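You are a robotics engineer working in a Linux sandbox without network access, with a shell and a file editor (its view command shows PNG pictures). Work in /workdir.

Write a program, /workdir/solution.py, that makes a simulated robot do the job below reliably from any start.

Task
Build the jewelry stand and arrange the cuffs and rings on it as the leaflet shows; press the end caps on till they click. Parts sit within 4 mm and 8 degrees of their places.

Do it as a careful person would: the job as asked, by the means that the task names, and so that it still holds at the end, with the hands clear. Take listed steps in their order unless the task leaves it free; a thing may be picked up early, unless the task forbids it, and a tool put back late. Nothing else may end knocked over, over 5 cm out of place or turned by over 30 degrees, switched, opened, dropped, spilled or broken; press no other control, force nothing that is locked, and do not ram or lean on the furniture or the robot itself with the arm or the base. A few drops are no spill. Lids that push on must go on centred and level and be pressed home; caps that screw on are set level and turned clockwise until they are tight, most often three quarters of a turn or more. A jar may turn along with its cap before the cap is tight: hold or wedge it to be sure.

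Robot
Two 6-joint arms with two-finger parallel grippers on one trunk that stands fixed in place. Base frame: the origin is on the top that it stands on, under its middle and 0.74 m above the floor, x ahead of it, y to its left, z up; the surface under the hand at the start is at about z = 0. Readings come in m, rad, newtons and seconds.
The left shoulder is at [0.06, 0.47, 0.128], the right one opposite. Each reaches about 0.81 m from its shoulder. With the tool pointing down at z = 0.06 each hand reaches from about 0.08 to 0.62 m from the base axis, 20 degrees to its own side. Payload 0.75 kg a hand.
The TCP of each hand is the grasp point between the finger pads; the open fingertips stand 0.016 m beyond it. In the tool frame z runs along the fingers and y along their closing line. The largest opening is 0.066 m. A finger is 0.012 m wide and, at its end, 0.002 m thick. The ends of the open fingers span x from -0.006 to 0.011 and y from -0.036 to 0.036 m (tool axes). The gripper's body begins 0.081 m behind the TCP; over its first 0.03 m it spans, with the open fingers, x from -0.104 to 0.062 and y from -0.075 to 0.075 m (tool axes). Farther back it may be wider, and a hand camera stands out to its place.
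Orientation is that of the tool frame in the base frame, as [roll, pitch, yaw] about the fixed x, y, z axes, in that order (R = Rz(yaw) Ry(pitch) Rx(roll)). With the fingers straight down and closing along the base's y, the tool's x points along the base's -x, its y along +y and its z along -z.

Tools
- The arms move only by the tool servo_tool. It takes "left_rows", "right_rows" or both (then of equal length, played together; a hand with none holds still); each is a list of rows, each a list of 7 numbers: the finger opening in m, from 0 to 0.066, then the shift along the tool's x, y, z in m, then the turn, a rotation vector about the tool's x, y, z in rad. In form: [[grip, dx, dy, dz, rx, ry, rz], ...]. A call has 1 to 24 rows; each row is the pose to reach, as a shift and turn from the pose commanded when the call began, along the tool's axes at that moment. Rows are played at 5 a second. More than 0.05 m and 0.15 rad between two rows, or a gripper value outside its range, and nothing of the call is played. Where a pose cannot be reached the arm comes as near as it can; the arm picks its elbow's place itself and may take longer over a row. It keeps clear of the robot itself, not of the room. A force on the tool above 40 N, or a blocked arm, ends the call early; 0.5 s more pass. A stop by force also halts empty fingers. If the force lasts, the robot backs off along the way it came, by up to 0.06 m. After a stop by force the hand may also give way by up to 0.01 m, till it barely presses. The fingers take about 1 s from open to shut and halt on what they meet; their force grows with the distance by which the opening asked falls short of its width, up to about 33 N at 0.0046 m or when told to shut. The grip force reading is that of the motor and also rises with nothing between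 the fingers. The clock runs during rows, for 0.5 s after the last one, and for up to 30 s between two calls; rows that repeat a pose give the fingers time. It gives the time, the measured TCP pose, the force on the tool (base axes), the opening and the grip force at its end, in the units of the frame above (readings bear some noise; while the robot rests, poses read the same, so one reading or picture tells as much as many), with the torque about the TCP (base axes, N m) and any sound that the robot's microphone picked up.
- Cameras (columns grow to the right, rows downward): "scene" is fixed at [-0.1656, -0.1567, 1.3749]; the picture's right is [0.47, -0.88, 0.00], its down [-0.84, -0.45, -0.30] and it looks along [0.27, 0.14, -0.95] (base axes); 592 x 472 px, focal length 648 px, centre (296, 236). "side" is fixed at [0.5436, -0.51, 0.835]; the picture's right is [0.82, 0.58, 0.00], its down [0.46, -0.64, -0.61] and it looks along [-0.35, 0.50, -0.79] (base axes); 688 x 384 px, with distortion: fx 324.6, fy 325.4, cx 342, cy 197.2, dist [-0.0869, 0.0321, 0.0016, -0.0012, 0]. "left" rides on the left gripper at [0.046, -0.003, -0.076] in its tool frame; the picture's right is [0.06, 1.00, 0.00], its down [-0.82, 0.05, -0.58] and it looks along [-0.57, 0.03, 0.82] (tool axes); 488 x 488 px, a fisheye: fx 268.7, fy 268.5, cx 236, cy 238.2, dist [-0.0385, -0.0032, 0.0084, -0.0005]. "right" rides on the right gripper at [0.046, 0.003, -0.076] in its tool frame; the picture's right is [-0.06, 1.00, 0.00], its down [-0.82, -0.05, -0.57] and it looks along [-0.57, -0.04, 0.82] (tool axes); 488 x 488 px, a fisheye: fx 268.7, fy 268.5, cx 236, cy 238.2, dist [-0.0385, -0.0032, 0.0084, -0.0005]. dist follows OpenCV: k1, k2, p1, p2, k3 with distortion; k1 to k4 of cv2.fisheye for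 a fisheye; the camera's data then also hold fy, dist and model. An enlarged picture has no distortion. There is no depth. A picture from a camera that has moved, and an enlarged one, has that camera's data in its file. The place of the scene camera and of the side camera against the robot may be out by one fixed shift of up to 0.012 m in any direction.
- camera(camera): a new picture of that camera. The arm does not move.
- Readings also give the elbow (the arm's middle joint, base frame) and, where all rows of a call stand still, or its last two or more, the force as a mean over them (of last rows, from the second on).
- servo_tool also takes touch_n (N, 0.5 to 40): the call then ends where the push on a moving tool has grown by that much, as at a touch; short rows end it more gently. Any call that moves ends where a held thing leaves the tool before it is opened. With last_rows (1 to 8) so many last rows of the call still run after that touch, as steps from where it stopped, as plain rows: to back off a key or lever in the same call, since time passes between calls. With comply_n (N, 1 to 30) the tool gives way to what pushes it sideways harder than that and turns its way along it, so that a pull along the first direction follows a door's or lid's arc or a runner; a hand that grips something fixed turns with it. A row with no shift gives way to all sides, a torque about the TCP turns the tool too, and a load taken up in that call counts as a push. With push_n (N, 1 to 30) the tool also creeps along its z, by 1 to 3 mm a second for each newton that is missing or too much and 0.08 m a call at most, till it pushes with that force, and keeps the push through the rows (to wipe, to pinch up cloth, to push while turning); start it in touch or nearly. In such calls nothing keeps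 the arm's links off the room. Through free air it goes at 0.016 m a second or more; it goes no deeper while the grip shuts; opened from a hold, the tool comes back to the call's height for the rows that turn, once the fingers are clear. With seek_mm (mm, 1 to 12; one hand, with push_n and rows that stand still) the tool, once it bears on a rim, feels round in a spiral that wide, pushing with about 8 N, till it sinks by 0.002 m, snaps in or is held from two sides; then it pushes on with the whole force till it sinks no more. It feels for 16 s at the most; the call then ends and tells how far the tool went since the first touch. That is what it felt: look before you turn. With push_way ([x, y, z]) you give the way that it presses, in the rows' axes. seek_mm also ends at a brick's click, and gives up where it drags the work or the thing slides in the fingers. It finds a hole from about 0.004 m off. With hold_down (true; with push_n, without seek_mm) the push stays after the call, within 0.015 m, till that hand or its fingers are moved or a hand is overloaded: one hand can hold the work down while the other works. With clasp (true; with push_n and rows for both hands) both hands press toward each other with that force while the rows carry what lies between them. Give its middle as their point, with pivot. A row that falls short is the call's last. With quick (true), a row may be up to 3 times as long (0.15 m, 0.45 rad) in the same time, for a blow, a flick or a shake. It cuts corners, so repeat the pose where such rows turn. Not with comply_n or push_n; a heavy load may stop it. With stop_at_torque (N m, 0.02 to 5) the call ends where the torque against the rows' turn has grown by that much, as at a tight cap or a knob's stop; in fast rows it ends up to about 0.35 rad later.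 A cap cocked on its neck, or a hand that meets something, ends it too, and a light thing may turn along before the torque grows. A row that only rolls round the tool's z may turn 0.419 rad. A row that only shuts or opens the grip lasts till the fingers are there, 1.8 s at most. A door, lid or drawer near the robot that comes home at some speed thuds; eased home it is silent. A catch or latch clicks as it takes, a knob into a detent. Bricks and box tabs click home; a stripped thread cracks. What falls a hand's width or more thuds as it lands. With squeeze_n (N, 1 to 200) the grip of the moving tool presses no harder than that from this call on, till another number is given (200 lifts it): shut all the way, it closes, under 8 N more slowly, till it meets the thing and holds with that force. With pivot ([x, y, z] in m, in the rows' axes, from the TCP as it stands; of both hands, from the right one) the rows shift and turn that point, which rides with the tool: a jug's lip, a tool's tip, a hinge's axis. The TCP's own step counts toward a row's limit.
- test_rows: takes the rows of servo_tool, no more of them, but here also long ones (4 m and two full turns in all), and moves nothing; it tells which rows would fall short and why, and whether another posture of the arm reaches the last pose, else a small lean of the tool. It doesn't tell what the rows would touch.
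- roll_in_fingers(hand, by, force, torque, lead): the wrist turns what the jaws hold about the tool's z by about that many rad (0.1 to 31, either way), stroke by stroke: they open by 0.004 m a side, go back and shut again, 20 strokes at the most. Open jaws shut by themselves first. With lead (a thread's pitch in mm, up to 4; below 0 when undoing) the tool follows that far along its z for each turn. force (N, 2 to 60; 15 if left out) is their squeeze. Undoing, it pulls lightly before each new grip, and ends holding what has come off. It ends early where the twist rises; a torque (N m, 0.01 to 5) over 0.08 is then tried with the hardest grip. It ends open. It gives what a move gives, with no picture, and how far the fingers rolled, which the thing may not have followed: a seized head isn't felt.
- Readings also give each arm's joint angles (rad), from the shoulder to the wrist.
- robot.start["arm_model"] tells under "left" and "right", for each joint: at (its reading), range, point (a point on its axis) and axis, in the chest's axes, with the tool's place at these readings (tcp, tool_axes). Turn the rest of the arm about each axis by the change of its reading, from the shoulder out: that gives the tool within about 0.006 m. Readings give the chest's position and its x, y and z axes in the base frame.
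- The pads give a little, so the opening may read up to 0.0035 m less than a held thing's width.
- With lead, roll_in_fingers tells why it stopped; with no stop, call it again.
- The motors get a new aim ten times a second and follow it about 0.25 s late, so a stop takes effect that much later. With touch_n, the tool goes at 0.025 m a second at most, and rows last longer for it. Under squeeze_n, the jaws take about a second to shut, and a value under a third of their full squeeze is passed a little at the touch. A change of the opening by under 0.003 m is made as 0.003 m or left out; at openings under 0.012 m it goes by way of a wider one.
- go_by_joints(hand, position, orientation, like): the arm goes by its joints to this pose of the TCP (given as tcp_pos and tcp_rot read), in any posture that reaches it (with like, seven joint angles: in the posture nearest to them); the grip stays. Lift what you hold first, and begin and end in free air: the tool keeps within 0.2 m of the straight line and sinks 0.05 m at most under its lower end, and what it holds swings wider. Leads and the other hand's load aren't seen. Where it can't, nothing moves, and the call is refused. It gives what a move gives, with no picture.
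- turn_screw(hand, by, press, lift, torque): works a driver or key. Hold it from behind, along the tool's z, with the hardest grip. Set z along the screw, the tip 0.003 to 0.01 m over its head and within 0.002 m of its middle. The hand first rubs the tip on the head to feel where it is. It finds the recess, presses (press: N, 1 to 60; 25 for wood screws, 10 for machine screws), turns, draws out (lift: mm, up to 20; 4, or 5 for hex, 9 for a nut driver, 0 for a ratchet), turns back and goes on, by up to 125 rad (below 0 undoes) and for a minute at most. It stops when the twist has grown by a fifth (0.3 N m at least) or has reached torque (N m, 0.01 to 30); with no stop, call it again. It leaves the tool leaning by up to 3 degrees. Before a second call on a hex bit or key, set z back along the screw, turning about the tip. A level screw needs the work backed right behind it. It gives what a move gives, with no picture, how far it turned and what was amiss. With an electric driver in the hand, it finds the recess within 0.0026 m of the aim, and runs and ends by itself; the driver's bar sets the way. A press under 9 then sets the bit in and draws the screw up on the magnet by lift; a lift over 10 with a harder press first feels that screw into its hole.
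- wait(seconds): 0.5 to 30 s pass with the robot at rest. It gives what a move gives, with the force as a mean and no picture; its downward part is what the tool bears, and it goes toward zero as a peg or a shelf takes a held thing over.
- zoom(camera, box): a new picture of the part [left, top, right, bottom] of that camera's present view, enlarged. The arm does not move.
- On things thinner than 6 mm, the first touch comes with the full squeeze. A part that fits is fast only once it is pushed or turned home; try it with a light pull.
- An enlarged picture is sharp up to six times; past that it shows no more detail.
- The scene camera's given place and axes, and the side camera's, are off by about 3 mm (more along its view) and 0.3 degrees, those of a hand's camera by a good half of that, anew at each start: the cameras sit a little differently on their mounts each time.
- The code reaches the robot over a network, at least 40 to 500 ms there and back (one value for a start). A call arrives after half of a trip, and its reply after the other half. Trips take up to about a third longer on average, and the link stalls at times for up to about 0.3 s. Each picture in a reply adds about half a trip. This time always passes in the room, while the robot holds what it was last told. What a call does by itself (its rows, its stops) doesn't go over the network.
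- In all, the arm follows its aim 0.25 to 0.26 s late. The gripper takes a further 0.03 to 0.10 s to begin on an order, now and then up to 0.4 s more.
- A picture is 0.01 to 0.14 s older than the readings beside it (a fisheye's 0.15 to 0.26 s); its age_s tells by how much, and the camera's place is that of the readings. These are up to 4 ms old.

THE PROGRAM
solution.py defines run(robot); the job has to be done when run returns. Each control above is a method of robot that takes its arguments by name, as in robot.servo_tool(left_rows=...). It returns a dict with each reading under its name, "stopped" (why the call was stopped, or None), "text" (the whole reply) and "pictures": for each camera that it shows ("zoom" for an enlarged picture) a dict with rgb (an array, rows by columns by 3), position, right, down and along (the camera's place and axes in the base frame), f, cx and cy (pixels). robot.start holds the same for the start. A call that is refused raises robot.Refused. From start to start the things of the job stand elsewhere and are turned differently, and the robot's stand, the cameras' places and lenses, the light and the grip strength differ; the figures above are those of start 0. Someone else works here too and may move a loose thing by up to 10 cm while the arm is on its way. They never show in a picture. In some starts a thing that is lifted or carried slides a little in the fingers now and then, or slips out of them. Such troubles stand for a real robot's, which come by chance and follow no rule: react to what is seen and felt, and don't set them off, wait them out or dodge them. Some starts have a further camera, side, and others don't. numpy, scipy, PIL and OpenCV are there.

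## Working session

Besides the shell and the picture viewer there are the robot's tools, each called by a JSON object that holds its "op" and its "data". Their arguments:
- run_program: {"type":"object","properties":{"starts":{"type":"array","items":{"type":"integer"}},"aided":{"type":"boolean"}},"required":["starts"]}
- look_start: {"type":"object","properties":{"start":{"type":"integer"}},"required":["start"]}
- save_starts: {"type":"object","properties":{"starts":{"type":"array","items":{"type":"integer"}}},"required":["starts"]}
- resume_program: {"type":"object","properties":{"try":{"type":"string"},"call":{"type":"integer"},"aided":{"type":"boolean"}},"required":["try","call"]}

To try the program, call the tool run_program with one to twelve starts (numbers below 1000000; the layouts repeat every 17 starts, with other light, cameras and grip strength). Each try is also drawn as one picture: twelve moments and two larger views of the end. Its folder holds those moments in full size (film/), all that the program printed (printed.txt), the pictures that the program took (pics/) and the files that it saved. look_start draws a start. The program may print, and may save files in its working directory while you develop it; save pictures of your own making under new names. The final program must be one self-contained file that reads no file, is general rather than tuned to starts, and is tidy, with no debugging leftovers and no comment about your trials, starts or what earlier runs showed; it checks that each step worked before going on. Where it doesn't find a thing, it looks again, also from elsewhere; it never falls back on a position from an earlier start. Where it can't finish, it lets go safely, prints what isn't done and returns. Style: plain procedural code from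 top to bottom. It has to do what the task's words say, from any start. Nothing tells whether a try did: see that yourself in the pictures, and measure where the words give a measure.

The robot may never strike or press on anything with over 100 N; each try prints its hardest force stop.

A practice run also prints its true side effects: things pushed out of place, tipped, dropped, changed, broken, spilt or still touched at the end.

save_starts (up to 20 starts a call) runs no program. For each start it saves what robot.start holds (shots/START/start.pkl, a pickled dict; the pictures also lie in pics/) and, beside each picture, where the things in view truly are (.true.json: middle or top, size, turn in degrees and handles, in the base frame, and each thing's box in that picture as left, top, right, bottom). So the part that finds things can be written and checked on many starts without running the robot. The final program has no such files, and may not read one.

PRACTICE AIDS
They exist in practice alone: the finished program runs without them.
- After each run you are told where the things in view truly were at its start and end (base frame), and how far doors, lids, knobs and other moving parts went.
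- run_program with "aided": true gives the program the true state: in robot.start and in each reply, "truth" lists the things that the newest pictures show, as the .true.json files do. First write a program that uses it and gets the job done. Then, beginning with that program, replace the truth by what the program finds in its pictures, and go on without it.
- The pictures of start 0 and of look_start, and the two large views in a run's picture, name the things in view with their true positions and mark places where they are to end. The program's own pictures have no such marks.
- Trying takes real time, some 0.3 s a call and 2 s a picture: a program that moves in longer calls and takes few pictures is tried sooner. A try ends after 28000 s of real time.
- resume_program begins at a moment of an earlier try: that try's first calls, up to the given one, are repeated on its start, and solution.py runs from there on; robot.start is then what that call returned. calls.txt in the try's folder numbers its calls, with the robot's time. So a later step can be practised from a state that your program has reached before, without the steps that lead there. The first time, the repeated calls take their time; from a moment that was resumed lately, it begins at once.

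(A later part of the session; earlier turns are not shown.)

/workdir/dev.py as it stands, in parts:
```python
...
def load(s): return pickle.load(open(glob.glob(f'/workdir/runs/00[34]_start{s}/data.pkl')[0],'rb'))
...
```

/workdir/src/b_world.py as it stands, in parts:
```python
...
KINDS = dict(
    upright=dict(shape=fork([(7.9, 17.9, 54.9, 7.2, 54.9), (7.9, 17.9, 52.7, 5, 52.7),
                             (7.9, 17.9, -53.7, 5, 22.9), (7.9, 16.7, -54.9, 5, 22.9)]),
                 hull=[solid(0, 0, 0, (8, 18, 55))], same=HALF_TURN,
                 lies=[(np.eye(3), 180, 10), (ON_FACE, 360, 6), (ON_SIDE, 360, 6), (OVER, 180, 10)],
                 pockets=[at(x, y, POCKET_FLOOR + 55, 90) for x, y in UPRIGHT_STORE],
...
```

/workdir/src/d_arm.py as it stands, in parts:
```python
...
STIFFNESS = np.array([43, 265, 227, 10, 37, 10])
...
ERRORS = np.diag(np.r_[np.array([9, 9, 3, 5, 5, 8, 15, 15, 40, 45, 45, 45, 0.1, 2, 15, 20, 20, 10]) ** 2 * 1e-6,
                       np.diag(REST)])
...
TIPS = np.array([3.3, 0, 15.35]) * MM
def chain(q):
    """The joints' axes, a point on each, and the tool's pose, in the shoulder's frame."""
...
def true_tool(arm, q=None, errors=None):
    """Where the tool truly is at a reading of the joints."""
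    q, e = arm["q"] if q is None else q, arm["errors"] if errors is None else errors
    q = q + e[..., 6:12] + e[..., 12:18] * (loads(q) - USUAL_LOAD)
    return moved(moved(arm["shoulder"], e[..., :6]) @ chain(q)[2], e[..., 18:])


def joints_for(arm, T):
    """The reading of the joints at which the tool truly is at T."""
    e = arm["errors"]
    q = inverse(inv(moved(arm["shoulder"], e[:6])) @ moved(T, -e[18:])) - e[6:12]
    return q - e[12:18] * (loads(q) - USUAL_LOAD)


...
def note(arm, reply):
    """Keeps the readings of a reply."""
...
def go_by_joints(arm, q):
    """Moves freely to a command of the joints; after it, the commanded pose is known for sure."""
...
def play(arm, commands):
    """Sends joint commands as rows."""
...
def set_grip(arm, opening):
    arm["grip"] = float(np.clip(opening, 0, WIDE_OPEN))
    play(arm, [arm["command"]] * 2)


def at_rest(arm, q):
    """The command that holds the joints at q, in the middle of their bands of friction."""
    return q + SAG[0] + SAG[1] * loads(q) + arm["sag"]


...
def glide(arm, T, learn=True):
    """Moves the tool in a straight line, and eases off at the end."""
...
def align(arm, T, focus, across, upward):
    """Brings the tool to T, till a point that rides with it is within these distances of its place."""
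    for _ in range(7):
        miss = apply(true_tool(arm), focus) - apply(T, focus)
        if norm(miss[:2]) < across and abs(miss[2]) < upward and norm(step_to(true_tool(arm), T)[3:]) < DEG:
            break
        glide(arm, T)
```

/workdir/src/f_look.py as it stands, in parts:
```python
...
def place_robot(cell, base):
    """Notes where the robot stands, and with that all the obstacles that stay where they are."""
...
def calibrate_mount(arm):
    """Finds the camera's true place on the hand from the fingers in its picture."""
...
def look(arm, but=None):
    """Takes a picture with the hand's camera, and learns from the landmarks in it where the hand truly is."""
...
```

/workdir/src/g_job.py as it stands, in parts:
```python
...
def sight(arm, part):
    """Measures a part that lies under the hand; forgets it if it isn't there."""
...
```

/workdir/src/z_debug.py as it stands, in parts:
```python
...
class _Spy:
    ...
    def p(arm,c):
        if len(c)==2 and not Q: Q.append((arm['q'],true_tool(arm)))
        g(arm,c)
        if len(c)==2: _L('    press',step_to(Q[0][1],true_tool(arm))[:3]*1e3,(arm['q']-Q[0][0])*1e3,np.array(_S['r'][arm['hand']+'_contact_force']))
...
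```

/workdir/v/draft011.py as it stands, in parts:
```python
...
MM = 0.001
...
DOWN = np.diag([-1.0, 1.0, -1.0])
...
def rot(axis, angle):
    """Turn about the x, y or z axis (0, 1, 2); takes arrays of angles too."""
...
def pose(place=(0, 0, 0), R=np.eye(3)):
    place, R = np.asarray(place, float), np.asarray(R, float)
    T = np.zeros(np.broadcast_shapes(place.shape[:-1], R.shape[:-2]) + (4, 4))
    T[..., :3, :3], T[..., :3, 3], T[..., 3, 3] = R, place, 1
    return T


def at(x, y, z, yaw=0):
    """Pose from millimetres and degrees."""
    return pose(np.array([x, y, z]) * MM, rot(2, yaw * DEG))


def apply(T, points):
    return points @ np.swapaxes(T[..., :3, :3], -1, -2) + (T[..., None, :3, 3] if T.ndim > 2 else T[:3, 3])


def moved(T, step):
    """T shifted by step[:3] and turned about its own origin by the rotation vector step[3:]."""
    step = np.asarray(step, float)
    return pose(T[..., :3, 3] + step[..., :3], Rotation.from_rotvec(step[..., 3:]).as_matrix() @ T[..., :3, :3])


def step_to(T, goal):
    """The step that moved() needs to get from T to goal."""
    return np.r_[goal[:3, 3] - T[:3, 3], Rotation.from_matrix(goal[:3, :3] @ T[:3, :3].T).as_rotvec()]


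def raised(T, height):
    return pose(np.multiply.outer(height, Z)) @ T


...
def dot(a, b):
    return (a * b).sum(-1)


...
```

```bash
cd /workdir && for s in 0 4 6; do echo "== $s"; grep -E "press |pressed|lower .* of 0|sight.*gold cap|PUT gold cap|PLAN.*cap" runs/015_start$s/log.txt | awk '/press /{n++; l[n]=$0; next} {if(n){print l[int(n/3)]; print l[int(2*n/3)]; print l[n-1]; n=0}; print}' | cut -c1-150 | grep -v "sight.*\[ *-[12][0-9][0-9]" | head -44; done
```

```text
== 0
336 PLAN 175 gold cap left cost 4.0 direct w42 tilts 23 30 0.5s
351   sight 182 gold cap 0.73/0.69 0.74/0.72 0.54/0.49 0.68/0.61 0.68/0.62 0.39/0.35 0.68/0.63 0.49/0.38 0.75/0.74 0.74/0.70 moved [ 0.3  0.1  0.3 -0.
391   sight 206 gold cap 0.73/0.70 0.79/0.76 moved [-0.2  1.4 -0.5 -0.  -0.  -1. ] [ 36.1 -86.4 123.3][  0.  -1. -90.] err[ 0.1 -0.4 -0.7] tilt 1/0
413   lower 217 4.7 of 0
418     press [-0.3  1.9 -0.3] [ 0.4 -2.6  3.7  3.6  5.6 -0.5] [ 0.1  0.  12.7]
423     press [-0.1  2.9 -0.4] [ 2.2 -2.9  3.4  1.7  9.5 -2.5] [ 0.5  1.7 20.2]
428     press [-0.1  2.1 -0.3] [ 1.1 -4.1  6.8  2.5  2.1 -0.6] [-0.3  2.9 33.4]
433   pressed False
435   sight 234 gold cap 0.77/0.67 0.77/0.67 moved [-0.4 -0.7  0.4  0.1 -0.   0.3] [ 35.6 -87.2 123.6][  0.  -1. -90.] err[-0.4 -0.2 -0.4] tilt 1/0
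448   lower 242 4.6 of 0
453     press [-0.6  2.5 -0.1] [ 0.2 -4.1  5.   4.9  7.8 -1. ] [ 0.6  0.3 13.9]
458     press [-0.4  3.6 -0.1] [ 2.7 -5.7  7.2  0.9  9.5  0.2] [-2.6  3.8 21. ]
463     press [-0.6  2.6 -0.1] [ 1.4 -4.1  5.2  1.2  7.9 -1.4] [-3.5  6.8 31. ]
468   pressed False
469   sight 259 gold cap 0.75/0.66 0.75/0.68 moved [ 0.1  0.1  0.3  0.1 -0.   0.1] [ 35.7 -87.  123.9][  0.  -0. -90.] err[-0.3 -0.  -0.1] tilt 0/0
482   lower 267 4.5 of 0
487     press [-0.3  2.5 -0.3] [ 1.9 -4.7  7.2  0.5  4.4  0.1] [ 0.4  0.1 12.1]
492     press [ 0.3  2.1 -0.3] [ 2.7  0.5 -2.5 -0.7 11.1 -1.2] [-2.4  3.7 22.9]
498     press [ 0.2  1.9 -0.3] [ 1.6 -2.6  4.1  1.5  3.2  2.2] [ 1.2  1.4 34.5]
503   pressed False
504   sight 284 gold cap 0.77/0.64 0.77/0.63 moved [-0.3  0.1  0.1  0.2 -0.1  0. ] [ 35.4 -86.9 124. ][  0.  -0. -90.] err[-0.6  0.1  0. ] tilt 0/0
504 PUT gold cap seated [ 35.4 -86.9 124. ][  0.  -0. -90.]
504 PLAN 284 gold cap left cost 1.6 direct w22 tilts 1 0 0.3s
568   sight 323 gold cap 0.83/0.80 0.84/0.80 moved [-0.3 -0.  -0.1  0.   0.2  0.2] [ 35.1  86.1 124. ][  0.  -0. -89.] err[-0.9  0.1  0. ] tilt 0/0
581   lower 330 1.7 of 0
586     press [-0.5 -0.4 -0.3] [-0.5  1.3 -1.1 -1.9  1.9  0.8] [-1.8  0.6  9.5]
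591     press [-0.7  0.7 -0.6] [-0.  -0.5  2.5  0.2  2.   1. ] [-2.4  1.9 18.6]
596     press [-0.7  1.2 -0.7] [ 1.5 -0.8  3.1 -1.7  2.8 -1.1] [-2.3  2.7 28.9]
602   pressed False
603   sight 347 gold cap 0.70/0.62 0.74/0.65 moved [ 0.3 -1.4  0.1  0.3 -0.  -0. ] [ 35.4  84.7 124.1][  0.   0. -89.] err[-0.6 -0.3  0.1] tilt 0/0
615   lower 354 1.4 of 0
620     press [-0.4  1.3 -0.5] [ 0.4  0.2  1.   2.4  4.7 -1.6] [-0.6  1.7 10.5]
625     press [-0.6  1.2 -0.5] [ 1.7 -0.7  2.4 -1.7  3.4  2.1] [-1.5  2.7 19.7]
630     press [ 0.   1.7 -0.6] [ 2.5 -1.   3.3  0.3  1.7  0.6] [-0.5  2.7 32.4]
635   pressed False
636   sight 371 gold cap 0.62/0.45 0.67/0.61 moved [-0.3  0.3  0.1  0.3 -0.1  0.1] [ 35.2  85.  124.2][  0.   0. -89.] err[-0.8  0.   0.2] tilt 0/0
648   lower 378 1.3 of 0
653     press [-1.1  1.6 -0.2] [ 0.7 -1.8  3.1  0.4  5.7 -0.1] [-0.2  1.4  9.8]
658     press [-0.3  0.9 -0.2] [ 0.9 -1.5  3.   0.1  0.5 -0.1] [-0.3  0.5 21.4]
663     press [-0.7  2.4 -0. ] [ 2.5 -2.   2.8  0.5  7.2  0.8] [-1.4  4.  28.5]
668   pressed False
670   sight 395 gold cap 0.65/0.47 0.71/0.63 moved [-0.2  0.3  0.1  0.1 -0.1 -0.1] [ 35.   85.4 124.4][  0.   1. -89.] err[-1.   0.4  0.4] tilt 1/0
670 PUT gold cap seated [ 35.   85.4 124.4][  0.   1. -89.]
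729   lower 425 1.1 of 0 [-135.9  -78.9   29.2][ -0.   0. 180.] err[0.  0.  0.2] tilt 1/1
== 4
371 PLAN 226 gold cap right cost 1.5 direct w22 tilts 0 0 0.9s
389   sight 232 gold cap 0.02/0.01 0.02/0.01 moved [0. 0. 0. 0. 0. 0.] None 
398 PLAN 237 gold cap left cost 3.8 direct w42 tilts 29 30 0.3s
521   sight 324 gold cap 0.87/0.78 0.87/0.79 moved [ 0.8  0.8  0.  -0.  -0.  -0.1] [ 35.4 -87.4 123.9][  0.  -1. -90.] err[ 0.4 -0.4 -0.1] tilt 1/0
538   lower 333 5.4 of 0
542     press [-0.3  2.4 -1.2] [ 1.5 -0.4  1.1 -0.4 11.2  1.4] [-1.4  3.   9.4]
547     press [-0.2  3.8 -1.8] [ 2.7 -0.2  0.8 -0.1 18.4  1.1] [ 0.   5.2 17.1]
551     press [-0.1  1.2 -1.7] [ 0.6  1.   1.7  0.7  4.3 -1.2] [ 0.2  4.8 30.3]
556   pressed False
557   sight 350 gold cap 0.79/0.66 0.81/0.71 moved [-0.4  0.3  0.3  0.2 -0.  -0.4] [ 35.  -87.  124.2][  0.  -1. -90.] err[-1.  -0.   0.2] tilt 1/0
571   lower 360 4.8 of 0
575     press [-0.1  1.7 -1.1] [ 1.2 -1.4  4.1  0.   4.1  2.3] [ 0.2  1.  12.4]
579     press [ 0.4  2.1 -1.5] [ 2.1 -0.   2.3  0.4  6.7 -0.5] [-0.5  3.7 21.1]
584     press [-0.1  2.5 -1.8] [ 1.6 -0.1  2.7  0.5  9.7 -2.6] [ 1.1  2.5 30.3]
588   pressed False
590   sight 377 gold cap 0.81/0.70 0.82/0.71 moved [-0.2 -0.   0.   0.2 -0.1  1.9] [ 34.8 -87.1 124.2][  0.  -0. -88.] err[-1.2 -0.1  0.2] tilt 1/0
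598   lower 383 5.2 of 0
602     press [ 0.   1.7 -1.5] [1.  0.7 1.1 1.1 7.2 0.1] [-0.2  1.2 12.3]
607     press [-0.2  2.9 -2.1] [ 2.5 -3.1  9.1 -2.   5.1 -0.9] [ 0.4  1.5 21.5]
611     press [-0.1  2.6 -2.1] [ 2.2  6.3 -9.8 -1.1 23.5  1.4] [-1.2  7.  26.5]
616   pressed False
617   sight 400 gold cap 0.84/0.77 0.84/0.77 moved [ 0.1 -0.1 -0.   0.1  0.1 -1. ] [ 34.9 -87.2 124.2][  0.  -0. -89.] err[-1.1 -0.2  0.2] tilt 0/0
617 PUT gold cap seated [ 34.9 -87.2 124.2][  0.  -0. -89.]
625 PLAN 412 gold cap left cost 2.1 direct w22 tilts 1 0 0.5s
691   sight 454 gold cap 0.81/0.79 0.87/0.82 moved [-0.7 -0.2  0.1  0.   0.   0. ] [ 35.1  83.1 124.6][-0.  1. 90.] err[-0.9  0.1  0.6] tilt 1/1
710   lower 467 1.5 of 0
713     press [-1.2  0.6 -0.4] [-0.1 -2.7  5.2 -3.  -0.5 -0.3] [ 0.8 -2.5  8.9]
716     press [-0.4  1.6 -0.9] [ 0.5 -2.1  6.1  2.1  0.1 -1.1] [ 1.2 -0.2 14.5]
720     press [-1.   2.1 -1.5] [ 0.3 -2.3  8.1  2.   1.2 -0.2] [ 0.8  1.  19.7]
724   pressed True
726   sight 481 gold cap 0.71/0.69 0.77/0.71 moved [-0.4  2.5 -0.3  0.3  0.1  0.1] [ 34.6  85.6 124.3][-0.  0. 91.] err[-0.4  0.6  1.3] tilt 1/0
726 PUT gold cap seated [ 34.6  85.6 124.3][-0.  0. 91.]
== 6
351 PLAN 192 gold cap right cost 2.9 direct w42 tilts 19 20 0.6s
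413   sight 228 gold cap 0.80/0.69 0.82/0.74 moved [ 0.3 -0.1 -0.2 -0.   0.  -0.1] [ 35.9 -86.5 124.1][-0. -0. 90.] err[-0.1 -0.5  0.1] tilt 0/0
429   lower 236 1.7 of 0
433     press [-0.9 -1.3 -0.9] [-0.4 -0.3  3.1 -0.4  4.2  1.8] [-1.9 -1.4  8.2]
438     press [-0.1 -1.1 -1.7] [-0.5  0.5  4.7 -2.4 -1.4  2.1] [ 1.6  0.5 18.5]
442     press [-1.2 -2.  -2.4] [-1.5  0.   7.3  0.8  2.7  0.3] [ 0.8 -2.1 22.9]
447   pressed False
448   sight 253 gold cap 0.66/0.60 0.61/0.52 moved [-0.7  0.7  0.2  0.1 -0.1 -0.5] [ 35.2 -85.7 124.3][-0. -0. 89.] err[ 0.2 -0.7  0.3] tilt 1/0
460   lower 261 1.1 of 0
464     press [-0.9 -1.2 -0.4] [-0.4 -0.2  1.3 -0.1  6.  -0.2] [0.7 1.3 9.9]
469     press [-0.8 -2.  -1.7] [-1.  -0.1  5.2 -1.9  3.7  4.6] [ 0.3  0.  18.4]
473     press [-0.9 -1.6 -2. ] [-1.   0.9  4.6  0.   3.5 -0.9] [ 0.3 -1.4 24.4]
478   pressed False
479   sight 278 gold cap 0.68/0.62 0.63/0.55 moved [-0.3 -0.3  0.1  0.1 -0.1  0. ] [ 34.9 -86.  124.4][-0. -0. 89.] err[-0.1 -0.   0.4] tilt 1/0
494   lower 288 1.0 of 0
498     press [-0.6 -0.8 -0.3] [-0.6 -1.2  2.5  0.7  1.8 -4.7] [ 0.4 -0.1  8.8]
503     press [-0.6 -2.1 -1.4] [-1.4  0.1  3.9 -2.   5.  -0.6] [-0.5 -0.9 16.5]
507     press [-0.6 -0.9 -1.7] [-1.1  0.5  4.8  1.7 -0.3  1.3] [ 0.1  0.  26.7]
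512   pressed False
513   sight 305 gold cap 0.66/0.62 0.63/0.53 moved [-0.1  0.3  0.2  0.1 -0.1  0.2] [ 34.8 -85.7 124.6][-1. -1. 90.] err[-0.2 -0.7  0.6] tilt 1/0
513 PUT gold cap seated [ 34.8 -85.7 124.6][-1. -1. 90.]
513 PLAN 305 gold cap left cost 2.2 direct w42 tilts 10 10 0.3s
577   sight 343 gold cap 0.85/0.85 0.89/0.88 moved [ 0.2 -1.7  0.3 -0.  -0.  -0.4] [ 35.8  85.5 123. ][  0.  -0. -89.] err[ 0.8 -0.5 -1. ] tilt 0/0
594   lower 352 4.0 of 0
599     press [-0.5  1.7 -0.6] [ 0.9 -1.8  4.   0.9  3.7  0.8] [ 1.1  1.1 11.6]
603     press [-0.6  2.5 -1.1] [ 2.  -2.1  5.6  0.1  5.5  0.2] [-1.1  1.8 19.5]
608     press [-0.6  2.  -1.2] [ 1.  -0.5  3.3  1.4  6.2 -1.3] [-1.1  3.5 28.1]
613   pressed False
614   sight 369 gold cap 0.76/0.65 0.79/0.68 moved [ 0.1 -0.8  0.4  0.2 -0.1 -0.9] [ 35.8  84.8 123.3][  0.  -0. -90.] err[-0.2 -0.2 -0.7] tilt 0/0
623   lower 375 3.9 of 0
627     press [-0.8  1.8 -1.1] [-0.2 -0.5  3.   3.3  6.5 -1.1] [-2.1  1.6  9.6]
632     press [-0.4  1.8 -1.4] [ 2.1 -0.8  4.8 -1.8  3.  -0.2] [ 0.5  0.3 20.2]
636     press [-0.5  2.2 -1.5] [ 2.4 -0.8  4.8 -1.6  4.9  3. ] [-0.2  2.  29.5]
642   pressed False
643   sight 392 gold cap 0.78/0.64 0.80/0.67 moved [-0.1 -0.7  0.2  0.2 -0.   0.4] [ 35.8  84.  123.5][  0.   0. -90.] err[-0.2  0.  -0.5] tilt 0/1
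653   lower 399 3.5 of 0
658     press [-0.   1.6 -0.4] [ 1.6  0.5 -0.6  0.7  7.1  1.5] [-1.6  0.9 10.6]
662     press [-0.7  3.2 -1.1] [ 1.3 -2.2  5.2  3.9  9.1 -3.6] [-0.6  3.  19.2]
667     press [-0.2  1.1 -0.9] [ 0.9 -2.9  7.6  0.3 -3.7 -1.3] [-2.4  3.9 29.5]
672   pressed False
673   sight 416 gold cap 0.75/0.62 0.83/0.73 moved [ 0.3 -1.5 -0.   0.2  0.3 -0.3] [ 36.1  82.6 123.4][  0.   0. -90.] err[ 0.1 -0.4 -0.6] tilt 0/1
673 PUT gold cap seated [ 36.1  82.6 123.4][  0.   0. -90.]
```

```bash
cd /workdir && grep -n "snap" runs/014_start*/log.txt | cut -c1-200; n=$(grep -n "snap" runs/014_start0/log.txt | head -1 | cut -d: -f1); sed -n "$((n-22)),$((n+10))p" runs/014_start0/log.txt | cut -c1-200; grep "PLAN.*cap" runs/014_start0/log.txt
python3 - <<'E'
import pickle,glob
for r,cs in (('015_start4',(324,454,457,481,490)),('015_start0',(206,323,347)),('015_start6',(228,253,343,416))):
    for c in cs:
        try: d=pickle.load(open(f'runs/{r}/ov/{c:03d}.pkl','rb'))
        except Exception as e: continue
        t=d['truth']; t=t['things'] if isinstance(t,dict) else t
        print(r,c,d['O'],[(x['name'][:7],[round((a-b)*1e3) for a,b in zip(x['centre'],d['O'])],x['yaw'],x['tilt']) for x in t if ('cap' in x['name'] or 'upright' in x['name'] or 'bar' in x['name']) and x['centre'][2]>0.06])
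E
```

```text
runs/014_start0/log.txt:236:456    REPLY 253 None ['heard: snap']
427   look 233 l sup 0.80 len 0.61  corr [-1.1  0.9 -5.4] [-0.  -0.7 -1. ] rest [-0.2  0.5 -0.1  0.9 -0.8  4.7]
427   aim sup 0.93 0.93 0.95 0.00 slid [ 0.1  0.   1.   0.  -0.4 -0. ] goal [-0.3  0.7  0. ] err[ 0.2 -0.4 -0.2] tilt 0/0
430       glide 234 z145.8 miss [ 1.1  0.8  1.8 -0.  -0.5  4.4] F [-1.1  1.3 -1.2] sag [ 0.5 -0.6 -3.4 -3.1 -1.2  2.6] band [1.3 1.1 0.9 1.4 0.8 1.4]
432       glide 235 z145.8 miss [-0.3  0.1 -2.8  5.4  4.2 -5.1] F [ 0.1  0.7 -1.1] sag [ 0.4 -2.8 -2.1 -2.9 -3.2  1.3] band [1.3 1.  1.  1.4 1.2 1.3]
433       glide 236 z145.8 miss [-0.4  0.3 -1.4  4.2  3.   1.7] F [-2.3  2.4 -1.2] sag [ 0.6 -3.2 -2.5 -3.5 -3.8  2.5] band [1.3 1.  1.  1.3 1.2 1.2]
434   look 238 l sup 0.83 len 0.55  corr [-1.1  0.9 -1.4] [-0.9  0.9 -0.6] rest [-0.2  0.2  0.2  1.8 -1.4  5.1]
434   aim sup 0.93 0.92 0.94 0.00 slid [ 0. -0. -0.  0.  0. -0.] goal [-0.3  0.7  0. ] err[0.2 0.2 0.2] tilt 0/1
436       glide 239 z144.3 miss [-0.2 -0.7  0.2 -1.4  0.8  4.6] F [-0.3  0.  -0.1] sag [ 1.1 -3.2 -2.6 -3.7 -2.9  4.5] band [1.4 1.  1.  1.4 1.1 1.4]
438       glide 240 z144.3 miss [-0.5  0.2 -0.1  2.7 -2.4 -8.3] F [-1.2  0.2 -0.1] sag [ 1.2 -3.4 -2.  -4.1 -4.3  1.9] band [1.4 1.  1.  1.4 1.  1.2]
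439       glide 241 z144.3 miss [-0.1 -0.2 -0.3 -1.3  0.3  0.8] F [-0.5  0.2 -1.3] sag [ 1.3 -3.3 -2.8 -3.7 -3.4  1.9] band [1.4 1.  0.9 1.3 0.8 1.2]
441       glide 242 z141.4 miss [-1.   0.2 -0.6  1.1  4.5 -1. ] F [-1.9  1.5 -1.7] err[-0.4 -0.   0.1] tilt 0/1
442       glide 243 z138.9 miss [ 0.5 -0.2  1.6 -2.1 -1.8  0.4] F [-0.1 -0.5 -0.4] err[ 0.1 -0.5 -0.2] tilt 0/1
444       glide 244 z136.4 miss [-0.2  0.1  1.  -0.8 -2.1 -1. ] F [-0.8  0.1 -1.6] err[-0.5 -0.2  0.6] tilt 0/1
446       glide 245 z133.9 miss [-0.2 -0.1  1.3 -3.6 -3.2 -0.8] F [ 1.9 -2.7  0.5] err[-0.5 -0.4  0.5] tilt 0/1
447       glide 246 z131.4 miss [ -0.1  -0.6   2.5 -10.2  -1.6  -3.1] F [ 1.1 -1.3  3.4] err[-0.5  0.   0.3] tilt 1/1
448       glide 247 z128.9 miss [  0.1  -1.3   5.1 -13.4  -4.5   2.9] F [ 0.7 -1.   4.5] err[-0.2  0.2  0.4] tilt 1/2
448   lower 247 3.3 of 10 [ 34.8 -86.8 124.4][  0.  -1. -90.] err[-0.2  0.2  0.4] tilt 1/2
450     press [ 0.9  1.5  0.2  5.6 -8.7 -3.8] [ 0.5 -2.9  8.8]
451     press [  1.    2.8  -0.   15.7 -21.9  -5.5] [ 1.5 -3.2 10.4]
452     press [  0.8   3.8   0.4  24.9 -31.8 -11.3] [ 0.8 -3.1 13.7]
454     press [  0.3   3.9   0.6  33.2 -38.7 -14.6] [ 1.2 -3.5 16.7]
455     press [  0.5   5.4   0.5  41.9 -41.2 -16.2] [-2.1 -1.2 18.4]
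456    REPLY 253 None ['heard: snap']
456     press [ -0.5   5.7  -1.2  54.8 -51.4 -20.3] [ 0.2 -1.7 22.4]
457     press [  0.1   7.7  -1.6  68.2 -56.1 -21.4] [-3.9  0.8 23.9]
458     press [  0.8   8.6  -2.3  77.3 -64.4 -23.4] [-4.4  0.  28. ]
460     press [  0.8  11.   -3.8  98.7 -78.6 -28. ] [-4.3 -1.  29.6]
461     press [  1.1  12.8  -5.9 115.1 -83.  -30.8] [-4.1 -2.2 29.2]
462    REPLY 258 stopped in row 1 (left hand): the held thing left the tool; the commanded pose is now the measured one ['stopped in row 1 (left hand): the held thing left the tool; the commanded pose
462 SETBACK 258 the left arm was stopped: stopped in row 1 (left hand): the held thing left the tool; the commanded pose is now the measured one
476     travel 263 l 9s q [-64.  13. 117. -37.  52. -80.] miss [-2.3 -0.8 -6.7 -1.5  5.5 -1.3] resync
477   look 265 l sup 0.67 len 0.16  corr [ 5.4  2.  -8.2] [ 0.1  1.1 -0.7] rest [-0.2 -0.2  0.5 -3.5 -1.6  6.8]
477 SETBACK 265 the gold cap isn't seen in the hand
395 PLAN 217 gold cap left cost 4.1 direct w42 tilts 30 30 0.4s
015_start4 324 [0.325 0.01  0.   ] [('walnut ', [35, 86, 71], 90.0, 0), ('walnut ', [35, -86, 71], -90.0, 0), ('velvet ', [35, -1, 98], -90.0, 15), ('brass e', [35, -87, 124], -90.0, 0)]
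015_start4 454 [0.325 0.01  0.   ] [('walnut ', [36, 85, 71], 90.0, 1), ('walnut ', [36, -87, 71], -90.0, 0), ('velvet ', [35, -1, 98], -90.0, 15), ('brass e', [36, 83, 124], 91.0, 1), ('brass e', [36, -87, 124], -89.0, 0)]
015_start4 457 [0.325 0.01  0.   ] [('walnut ', [36, 85, 71], 90.0, 1), ('walnut ', [36, -87, 71], -90.0, 0), ('velvet ', [35, -1, 98], -90.0, 15), ('brass e', [36, 83, 124], 91.0, 1), ('brass e', [36, -87, 124], -89.0, 0)]
015_start4 481 [0.325 0.01  0.   ] [('walnut ', [35, 85, 71], 90.0, 0), ('walnut ', [36, -86, 71], -90.0, 0), ('velvet ', [35, 0, 98], -90.0, 15), ('brass e', [35, 85, 123], 91.0, 0), ('brass e', [36, -86, 124], -89.0, 0)]
015_start4 490 [0.325 0.01  0.   ] [('walnut ', [35, 85, 71], 90.0, 0), ('walnut ', [36, -86, 71], -90.0, 0), ('velvet ', [35, 0, 98], -90.0, 15), ('brass e', [35, 85, 123], 91.0, 0), ('brass e', [36, -86, 124], -89.0, 0)]
015_start0 206 [0.375 0.06  0.   ] [('walnut ', [36, -86, 71], 90.0, 0), ('walnut ', [36, 86, 71], -90.0, 0), ('velvet ', [36, -1, 98], 90.0, 15), ('brass e', [36, -86, 124], -90.0, 0)]
015_start0 323 [0.375 0.06  0.   ] [('walnut ', [36, -87, 71], 90.0, 0), ('walnut ', [36, 86, 71], -90.0, 0), ('velvet ', [36, -2, 98], 90.0, 15), ('brass e', [36, -87, 124], -90.0, 0), ('brass e', [36, 86, 124], -90.0, 0)]
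015_start0 347 [0.375 0.06  0.   ] [('walnut ', [36, -87, 71], 90.0, 0), ('walnut ', [36, 85, 71], -90.0, 0), ('velvet ', [36, -1, 98], 90.0, 15), ('brass e', [36, -86, 124], -90.0, 0), ('brass e', [36, 85, 124], -90.0, 0)]
015_start6 228 [ 0.375 -0.04   0.   ] [('walnut ', [35, 87, 71], 90.0, 1), ('walnut ', [35, -86, 71], -90.0, 0), ('velvet ', [36, -2, 98], -90.0, 15), ('brass e', [36, -86, 124], 90.0, 0)]
015_start6 253 [ 0.375 -0.04   0.   ] [('walnut ', [35, 87, 71], 90.0, 1), ('walnut ', [35, -85, 71], -90.0, 0), ('velvet ', [36, -1, 98], -90.0, 15), ('brass e', [35, -85, 124], 89.0, 0)]
015_start6 343 [ 0.375 -0.04   0.   ] [('walnut ', [35, 86, 71], 91.0, 0), ('walnut ', [35, -85, 71], -90.0, 0), ('velvet ', [36, -1, 98], -90.0, 15), ('brass e', [35, -85, 124], 90.0, 0), ('brass e', [35, 86, 124], -89.0, 0)]
015_start6 416 [ 0.375 -0.04   0.   ] [('walnut ', [36, 84, 71], 90.0, 1), ('walnut ', [35, -86, 71], -90.0, 0), ('velvet ', [36, -1, 98], -90.0, 15), ('brass e', [35, -86, 124], 90.0, 0), ('brass e', [36, 83, 124], -90.0, 1)]
```

```bash
cd /workdir && sed -n '326,334p' runs/015_start0/calls.txt | cut -c1-220; cat src/k.py; cat build.sh; cat ed.py; cat st.py; cat lg.sh
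```

```text
326 574.9 s camera
327 576.8 s servo_tool
328 578.2 s servo_tool
329 579.7 s servo_tool
330 581.1 s servo_tool
331 582.4 s servo_tool
332 583.6 s servo_tool
333 585.0 s servo_tool
334 586.2 s servo_tool
import numpy as np, pickle, time
from scipy.spatial.transform import Rotation
SHOULDER={'left':np.array([0.06,0.47,0.128]),'right':np.array([0.06,-0.47,0.128])}
UPPER=np.array([0.05955,0,0.3]); FORE=0.3; HAND=0.1997
def rot(axis,a):
    a=np.asarray(a,float); R=np.zeros(a.shape+(3,3)); i,j=(axis+1)%3,(axis+2)%3
    R[...,axis,axis]=1; R[...,i,i]=R[...,j,j]=np.cos(a); R[...,j,i]=np.sin(a); R[...,i,j]=-np.sin(a)
    return R
def pose(p=(0,0,0),R=np.eye(3)):
    p,R=np.asarray(p,float),np.asarray(R,float)
    T=np.zeros(np.broadcast_shapes(p.shape[:-1],R.shape[:-2])+(4,4)); T[...,:3,:3]=R; T[...,:3,3]=p; T[...,3,3]=1
    return T
inv=np.linalg.inv
def forward(h,q,full=False):
    q=np.asarray(q,float)
    R1=rot(2,q[...,0]); R2=R1@rot(1,q[...,1]); R3=R2@rot(1,q[...,2]); R4=R3@rot(2,q[...,3]); R5=R4@rot(1,q[...,4]); R6=R5@rot(2,q[...,5])
    elbow=SHOULDER[h]+R2@UPPER; wrist=elbow+FORE*R3[...,2]; T=pose(wrist+HAND*R6[...,2],R6)
    if not full: return T
    ax=np.array([R1[:,2],R1[:,1],R1[:,1],R3[:,2],R4[:,1],R6[:,2]]); pt=np.array([SHOULDER[h],SHOULDER[h],elbow,wrist,wrist,wrist])
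    return T,np.vstack([np.cross(ax,T[:3,3]-pt).T,ax.T]),elbow,wrist
def inverse(h,T):
    w=T[...,:3,3]-HAND*T[...,:3,2]-SHOULDER[h]; r=np.hypot(w[...,0],w[...,1]); d=np.hypot(r,w[...,2])
    L=np.linalg.norm(UPPER); off=np.arctan2(UPPER[0],UPPER[2])
    with np.errstate(invalid='ignore'):
        bend=np.arccos((d*d-L*L-FORE**2)/(2*L*FORE))
    q1=np.arctan2(w[...,1],w[...,0]); q2=np.arctan2(r,w[...,2])-np.arctan2(FORE*np.sin(bend),L+FORE*np.cos(bend))-off; q3=bend+off
    M=np.swapaxes(rot(2,q1)@rot(1,q2+q3),-1,-2)@T[...,:3,:3]
    return np.stack([q1,q2,q3,np.arctan2(M[...,1,2],M[...,0,2]),np.arccos(np.clip(M[...,2,2],-1,1)),np.arctan2(M[...,2,1],-M[...,2,0])],-1)
def reading(r,h): return pose(r[h+'_tcp_pos'],Rotation.from_euler('xyz',r[h+'_tcp_rot']).as_matrix())
def row(T0,T,g):
    D=inv(T0)@T
    return [float(g),*D[:3,3].tolist(),*Rotation.from_matrix(D[:3,:3]).as_rotvec().tolist()]
DOWN=np.diag([-1.,1,-1])
#!/bin/bash
# build.sh [extra pieces...]
cd /workdir/src; cat a_geometry.py b_world.py c_vision.py d_arm.py e_plan.py f_look.py g_job.py $(for p in "$@"; do echo $p.py; done) > ../solution.py; cd ..; python3 -m py_compile solution.py && wc -l solution.py
def sub(path,a,b,n=1):
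    path='/workdir/src/'+path+'.py'
    s=open(path).read(); assert s.count(a)==n,(path,a,s.count(a)); open(path,'w').write(s.replace(a,b))
def func(path,name,new):
    import re
    path='/workdir/src/'+path+'.py'; s=open(path).read()
    i=s.index('\ndef '+name+'(')+1; m=re.search(r'\n\n\n(?=\S)',s[i:]); j=i+m.start() if m else len(s.rstrip('\n'))
    open(path,'w').write(s[:i]+new.strip('\n')+s[j:] if new else s[:i-2]+s[j:])
import sys,re,glob
for a in sys.argv[1:]:
  for d in sorted(glob.glob('/workdir/runs/%s*'%a)):
    out=[]; cur=None
    for l in open(d+'/log.txt'):
        w=l.split()
        if len(w)<2: continue
        if w[1]=='PLAN': cur=[w[4][:3]+w[5][0].upper()+('*' if 'VIA' in l else '')+'@'+w[2]+':']; out.append(cur)
        elif w[1]=='lower' and cur is not None: cur.append('%.0f'%float(w[3]))
        elif w[1]=='pressed': cur.append('P'+w[2][0])
        elif w[1]=='PUT' and 'loose' in l and '*' not in cur[0]: cur.append('LOOSE')
        elif w[1] in('SETBACK','CRASH'): out.append(['\n   '+' '.join(w[1:])[:130]+'\n  '])
        elif w[1]=='REPLY' and "['heard: snap']" not in l: out.append(['\n   '+' '.join(w[1:])[:150]+'\n  '])
        elif 'LOST' in l: out.append(['LOST@'+w[2]])
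        elif w[1]=='search' and w[0]!='4': out.append(['s'+w[2]])
        elif w[1]=='found' and 'None' in l and (not out or 'none' not in out[-1][0]): out.append(['none:'+w[2]+w[3]])
        elif w[1]=='END': out.append([' '.join(w)])
    print(d.split('/')[-1],' '.join(c[0]+','.join(c[1:]) for c in out))
#!/bin/bash
# lg.sh run-dir [pattern]  : the main lines of a log
grep -E "${2:-PLAN|PUT|SETBACK|lower|pressed|REPLY|LOST|END|Error|found.*None}" runs/$1*/log.txt -h | sed -E 's/ +/ /g; s/\[ /[/g; s/ \]/]/g' | cut -c1-${3:-170}
```

```bash
cd /workdir && cat > solution.py <<'E'
import numpy as np
def show(r,tag):
    t=r.get('truth'); t=(t['things'] if isinstance(t,dict) else t) or []
    odd=[l for l in r['text'].split('\n') if l and not l.startswith(('clock','left_','right_','chest','left joints','right joints'))]
    print(tag,np.round(np.array(r['left_tcp_pos'])*1e3,1),r['left_contact_force'],odd,[(x['name'][:5],x['centre'],x['tilt']) for x in t if 'cap' in x['name'] and x['centre'][1]>0.1])
def run(robot):
    show(robot.wait(seconds=0.5),'0')
    for f in (6,10,14,18,22,26,30):
        show(robot.servo_tool(left_rows=[[0,0,0,0,0,0,0]]*12,push_n=f),f)
    for k in range(5):
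        show(robot.servo_tool(left_rows=[[0,0,0,0.002,0,0,0]]*2),'more')
    robot.camera(camera='left')
E
```

```text
(no output)
```

{"op": "resume_program", "data": {"try": "015_start0", "call": 330, "aided": true}}

```text
start 0: the program ran to its end; ended at 612 s after 14 calls; force stops 0; side effects: jewelry cap1 is still touched; picture: runs/016_start0/film.png
truly, at the start (base frame, m): walnut upright middle [0.299, 0.368, 0.064], turned 59.0 degrees; walnut upright middle [0.433, 0.373, 0.064], turned 38.0 degrees; velvet bar middle [0.36, 0.305, 0.025], turned -90.0 degrees; gold cuff middle [0.356, -0.174, 0.033], turned -170.0 degrees; silver cuff middle [0.269, 0.055, 0.033], turned -164.0 degrees; black cuff middle [0.315, -0.197, 0.033], turned 0.0 degrees; teal cuff middle [0.17, -0.197, 0.028], turned 108.0 degrees; ring cone middle [0.45, -0.12, 0.047], turned -90.0 degrees; ring cone middle [0.45, -0.175, 0.047], turned -90.0 degrees; gold ring middle [0.335, -0.289, 0.014], turned -168.0 degrees; red ring middle [0.446, -0.309, 0.014], turned -136.0 degrees; silver ring middle [0.152, 0.01, 0.005], turned 13.0 degrees; green ring middle [0.173, -0.25, 0.005], turned -41.0 degrees; pink earring dish middle [0.251, 0.257, 0.022], turned -106.0 degrees; brass end cap middle [0.163, 0.239, 0.012], turned 133.0 degrees; brass end cap middle [0.216, 0.347, 0.016], turned 165.0 degrees
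truly, at the end (base frame, m): walnut upright middle [0.411, -0.035, 0.072], turned 90.0 degrees; walnut upright middle [0.415, 0.138, 0.072], turned -90.0 degrees; velvet bar middle [0.415, 0.047, 0.099], turned 88.0 degrees; gold cuff middle [0.356, -0.174, 0.033], turned -170.0 degrees; silver cuff middle [0.269, 0.055, 0.033], turned -164.0 degrees; black cuff middle [0.315, -0.197, 0.033], turned 0.0 degrees; teal cuff middle [0.17, -0.197, 0.028], turned 108.0 degrees; ring cone middle [0.45, -0.12, 0.047], turned -90.0 degrees; ring cone middle [0.45, -0.175, 0.047], turned -90.0 degrees; gold ring middle [0.335, -0.289, 0.014], turned -168.0 degrees; red ring middle [0.446, -0.309, 0.014], turned -136.0 degrees; silver ring middle [0.152, 0.01, 0.005], turned 13.0 degrees; green ring middle [0.173, -0.25, 0.005], turned -41.0 degrees; pink earring dish middle [0.251, 0.257, 0.022], turned -106.0 degrees; brass end cap middle [0.412, -0.045, 0.124], turned -90.0 degrees; brass end cap middle [0.42, 0.13, 0.124], turned -90.0 degrees
0 [415.7 154.6 146. ] [0.6, -0.5, 4.5] [] [('brass', [0.412, 0.144, 0.124], 0)]
6 [416.3 153.9 146.4] [-0.9, -0.3, 5.3] [] [('brass', [0.412, 0.143, 0.124], 0)]
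10 [416.7 153.3 145.7] [-0.6, -0.9, 10.1] [] [('brass', [0.413, 0.142, 0.124], 4)]
14 [417.1 152.6 145.7] [-1.3, 0.9, 15.5] [] [('brass', [0.413, 0.141, 0.124], 4)]
18 [417.9 151.6 146. ] [-2.3, 0.9, 18.1] [] [('brass', [0.414, 0.14, 0.124], 4)]
22 [418.9 149.6 146. ] [-3.1, 0.4, 22.8] [] [('brass', [0.416, 0.138, 0.124], 4)]
26 [419.6 146.2 146.2] [-2.9, -0.7, 27.2] [] [('brass', [0.416, 0.135, 0.124], 3)]
30 [419.9 144.7 146.2] [-2.8, -0.7, 31.9] [] [('brass', [0.417, 0.133, 0.124], 3)]
more [420.2 144.2 146.2] [-2.5, 0.4, 33.2] [] [('brass', [0.417, 0.133, 0.124], 3)]
more [420.7 143.4 146.1] [-4.2, 0.0, 35.2] [] [('brass', [0.418, 0.132, 0.124], 4)]
more [421.3 142.7 146.1] [-3.8, 0.3, 35.3] [] [('brass', [0.418, 0.131, 0.124], 4)]
more [422.  142.  146.2] [-3.4, 0.0, 37.5] [] [('brass', [0.419, 0.131, 0.124], 5)]
more [422.8 141.4 146.3] [-3.5, 1.0, 38.9] [] [('brass', [0.42, 0.13, 0.124], 5)]
```

```bash
cd /workdir && python3 - <<'E'
import pickle,numpy as np
np.set_printoptions(precision=4,suppress=True)
d=pickle.load(open('runs/015_start0/ov/326.pkl','rb'))
print(d['tool'].round(4).tolist()); print([(n,p[:3,3]) for n,p in d['parts'] if 'cap' in n])
for c in (238,265):
    d=pickle.load(open(f'runs/014_start0/ov/{c}.pkl','rb')) if __import__('os').path.exists(f'runs/014_start0/ov/{c}.pkl') else None
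    if d:
        t=d['truth']; t=t['things'] if isinstance(t,dict) else t
        print(c,[(x['name'][:7],[round((a-b)*1e3) for a,b in zip(x['centre'],d['O'])],x['yaw'],x['tilt']) for x in t if ('cap' in x['name'] or 'upright' in x['name'] or 'bar' in x['name'])])
E
grep -E "travel 324|glide 3(2[7-9]|30)" runs/015_start0/log.txt | cut -c1-150; ls runs/016_start0
```

```text
[[-0.7267, 0.6842, 0.0618, 0.0336], [0.6813, 0.7293, -0.0629, 0.088], [-0.0881, -0.0036, -0.9961, 0.1676], [0.0, 0.0, 0.0, 1.0]]
[('gold cap', array([0.0351, 0.0861, 0.124 ])), ('gold cap', array([ 0.0354, -0.0869,  0.124 ]))]
238 [('walnut ', [35, -86, 71], 90.0, 0), ('walnut ', [35, 86, 71], -90.0, 0), ('velvet ', [35, -1, 98], -90.0, 15), ('brass e', [-212, 179, 12], 133.0, 12), ('brass e', [35, -86, 135], -90.0, 1)]
265 [('walnut ', [-262, 0, 55], 43.0, 10), ('walnut ', [35, 86, 71], -90.0, 0), ('velvet ', [-200, 65, 64], -134.0, 21), ('brass e', [-212, 179, 12], 133.0, 12), ('brass e', [-269, -6, 107], -137.0, 10)]
573     travel 324 l 5s q [-43.  23.  69.   3.  87.   3.] miss [ 0.8 -1.6  4.4 -0.6 -6.  -5.9] 
577       glide 327 z150.2 miss [ 0.2  0.2  0.9  0.4 -2.2  3. ] F [ 2.  -2.   0.9] sag [-3.2 -0.7  1.3 -1.1  2.4  0.4] band [0.9 0.7 0.9 0.9 1.3 1.1]
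578       glide 328 z148.6 miss [-2.1  1.2 -0.7  7.6  6.  -1.1] F [-2.   1.6 -1.6] sag [-2.6 -0.2  0.  -1.7 -0.1  0.7] band [1.  0.7 0.8 1.1 1.5 1.1]
580       glide 329 z146.1 miss [-0.1 -0.1  2.   0.5 -2.6 -2.5] F [-1.2  0.8  0.7] 
581       glide 330 z143.6 miss [ 0.5 -1.5  4.4 -8.  -6.7 -1. ] F [ 0.8 -0.7  5. ] 
calls.txt
film
film.png
pics
printed.txt
solution.py
```

```bash
cd /workdir && cat > src/x1.py <<'E'

np.set_printoptions(precision=1,suppress=True,linewidth=220)
def run(robot):
    cell=dict(robot=robot,arms=[],parts=[],seats=[])
    arm={"robot":robot,"cell":cell,"hand":"left","grip":0.0,"held":None,"sag":np.zeros(6),"band":np.ones(6),"errors":np.zeros(24),"doubt":ERRORS,"last look":np.zeros(6),"adrift":False}
    cell['arms']=[arm]; place_robot(cell,at(-375,-60,0))
    def show(tag):
        r=note(arm,robot.wait(seconds=0.5)); t=r.get('truth'); t=(t['things'] if isinstance(t,dict) else t) or []
        print(tag,true_tool(arm)[:3,3]*1e3,r['left_contact_force'],arm['clicked'],[([round(v*1e3) for v in x['centre']],x['tilt']) for x in t if 'cap' in x['name'] and x['centre'][1]>0.1])
    show('0'); arm['command']=arm['q']
    R=Rotation.from_matrix([[-0.7267,0.6842,0.0618],[0.6813,0.7293,-0.0629],[-0.0881,-0.0036,-0.9961]]).as_matrix()
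    top=np.array([35.1,86.1,131])*MM
    T=pose(top-R@np.array([-1.5,0,15.35])*MM+np.array([0.5,-1.5,1.7])*MM,R)
    arm['errors'][18:]=step_to(true_tool(arm),moved(T,[0,0,0,-0.008,-0.0067,-0.001]))
    U=raised(T,0.03); q=joints_for(arm,U); go_by_joints(arm,at_rest(arm,q)); show('up')
    R=rot(2,0)@DOWN
    G=pose(np.array([35.8,86,124])*MM-R@(TIPS-Z*3*MM),rot(2,-np.pi/2)@DOWN); G[:3,3]=np.array([35.8,86,124])*MM-G[:3,:3]@(TIPS-Z*3*MM)
    arm['grip']=40*MM; glide(arm,raised(G,0.03)); align(arm,raised(G,0.016),TIPS,0.8*MM,MM); align(arm,G,TIPS,0.8*MM,MM); set_grip(arm,0); show('grip %.1f'%(arm['opening']*1e3))
    start=arm['q']; axes,points,tool=chain(start); give=dot(axes,np.cross(apply(tool,TIPS)-points,-Z))/STIFFNESS; correction=np.zeros(6)
    for push in np.arange(4,34,4):
        if arm['clicked']: break
        play(arm,[at_rest(arm,start)+give*push+correction]*2); correction=correction+0.7*(start-arm['q'])*[1,0.3,0.3,1,1,1]; show(push)
E
./build.sh x1
```

```text
1542 solution.py
```

{"op": "resume_program", "data": {"try": "015_start0", "call": 330, "aided": true}}

```text
start 0: the program crashed; ended at 603 s after 12 calls; force stops 1, the hardest at 42 N; side effects: jewelry cap1 is still touched; picture: runs/017_start0/film.png
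truly, at the start (base frame, m): walnut upright middle [0.299, 0.368, 0.064], turned 59.0 degrees; walnut upright middle [0.433, 0.373, 0.064], turned 38.0 degrees; velvet bar middle [0.36, 0.305, 0.025], turned -90.0 degrees; gold cuff middle [0.356, -0.174, 0.033], turned -170.0 degrees; silver cuff middle [0.269, 0.055, 0.033], turned -164.0 degrees; black cuff middle [0.315, -0.197, 0.033], turned 0.0 degrees; teal cuff middle [0.17, -0.197, 0.028], turned 108.0 degrees; ring cone middle [0.45, -0.12, 0.047], turned -90.0 degrees; ring cone middle [0.45, -0.175, 0.047], turned -90.0 degrees; gold ring middle [0.335, -0.289, 0.014], turned -168.0 degrees; red ring middle [0.446, -0.309, 0.014], turned -136.0 degrees; silver ring middle [0.152, 0.01, 0.005], turned 13.0 degrees; green ring middle [0.173, -0.25, 0.005], turned -41.0 degrees; pink earring dish middle [0.251, 0.257, 0.022], turned -106.0 degrees; brass end cap middle [0.163, 0.239, 0.012], turned 133.0 degrees; brass end cap middle [0.216, 0.347, 0.016], turned 165.0 degrees
truly, at the end (base frame, m): walnut upright middle [0.411, -0.027, 0.071], turned 90.0 degrees; walnut upright middle [0.411, 0.145, 0.071], turned -90.0 degrees; velvet bar middle [0.411, 0.058, 0.098], turned 90.0 degrees; gold cuff middle [0.356, -0.174, 0.033], turned -170.0 degrees; silver cuff middle [0.269, 0.055, 0.033], turned -164.0 degrees; black cuff middle [0.315, -0.197, 0.033], turned 0.0 degrees; teal cuff middle [0.17, -0.197, 0.028], turned 108.0 degrees; ring cone middle [0.45, -0.12, 0.047], turned -90.0 degrees; ring cone middle [0.45, -0.175, 0.047], turned -90.0 degrees; gold ring middle [0.335, -0.289, 0.014], turned -168.0 degrees; red ring middle [0.446, -0.309, 0.014], turned -136.0 degrees; silver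 ring middle [0.152, 0.01, 0.005], turned 13.0 degrees; green ring middle [0.173, -0.25, 0.005], turned -41.0 degrees; pink earring dish middle [0.251, 0.257, 0.022], turned -106.0 degrees; brass end cap middle [0.411, -0.027, 0.124], turned -90.0 degrees; brass end cap middle [0.411, 0.144, 0.123], turned -91.0 degrees
0 [ 40.7  94.6 146. ] [0.6, -0.5, 4.5] False [([412, 144, 124], 0)]
up [ 32.7  87.4 173.3] [-1.1, 1.0, -0.7] False [([411, 145, 124], 0)]
Traceback (most recent call last):
  File "solution.py", line 1538, in run
    arm['grip']=40*MM; glide(arm,raised(G,0.03)); align(arm,raised(G,0.016),TIPS,0.8*MM,MM); align(arm,G,TIPS,0.8*MM,MM); set_grip(arm,0); show('grip %.1f'%(arm['opening']*1e3))
                                                                                             ~~~~~^^^^^^^^^^^^^^^^^^^^^^
  File "solution.py", line 888, in align
    glide(arm, T)
    ~~~~~^^^^^^^^
  File "solution.py", line 879, in glide
    drive(arm, arm["q"] + (path - arm["q"] + np.pi) % (2 * np.pi) - np.pi, learn)
    ~~~~~^^^^^^^^^^^^^^^^^^^^^^^^^^^^^^^^^^^^^^^^^^^^^^^^^^^^^^^^^^^^^^^^^^^^^^^^
  File "solution.py", line 864, in drive
    play(arm, [*leading, leading[-1], at_rest(arm, path[-1])])
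    ~~~~^^^^^^^^^^^^^^^^^^^^^^^^^^^^^^^^^^^^^^^^^^^^^^^^^^^^^^
  File "solution.py", line 841, in play
    raise Setback(f"the {arm['hand']} arm was stopped: {reply['stopped']}")
<run_path>.Setback: the left arm was stopped: stopped in row 4 (left hand): the force on the tool passed its limit at 42 N (the readings are from after the stop); the commanded pose is now the measured one
```

```bash
cd /workdir && python3 - <<'E'
import pickle,numpy as np
d=pickle.load(open('runs/015_start0/ov/326.pkl','rb'))
P=[(n,p.round(5).tolist()) for n,p in d['parts'] if p is not None and p[2,3]>0.06]
s=open('src/x1.py').read()
i=s.index("    R=rot(2,0)@DOWN"); j=s.index("    start=arm['q']")
s=s[:i]+f"""    for n,p in {P}:
        c,k=n.split(); cell['parts'].append({{**KINDS[k],'name':n,'kind':k,'colour':c,'pose':np.array(p),'seat':None,'ruled out':[]}})
    cap=[p for p in cell['parts'] if p['kind']=='cap' and p['pose'][1,3]>0][0]
    calibrate_mount(arm); print(look(arm)['located'],look(arm)['located'])
    R=rot(2,-np.pi/2)@DOWN; G=pose(cap['pose'][:3,3]-R@(TIPS-Z*3*MM),R); grasp=inv(cap['pose'])@G
    arm['grip']=40*MM; glide(arm,raised(G,0.035)); sight(arm,cap); align(arm,raised(cap['pose']@grasp,0.016),TIPS,0.8*MM,MM); sight(arm,cap); print(cap['pose'][:3,3]*1e3)
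    align(arm,raised(cap['pose']@grasp,0.016),TIPS,0.8*MM,MM); glide(arm,cap['pose']@grasp); set_grip(arm,0); show('grip %.1f'%(arm['opening']*1e3))
"""+s[j:]
open('src/x1.py','w').write(s)
E
./build.sh x1
```

```text
1546 solution.py
```

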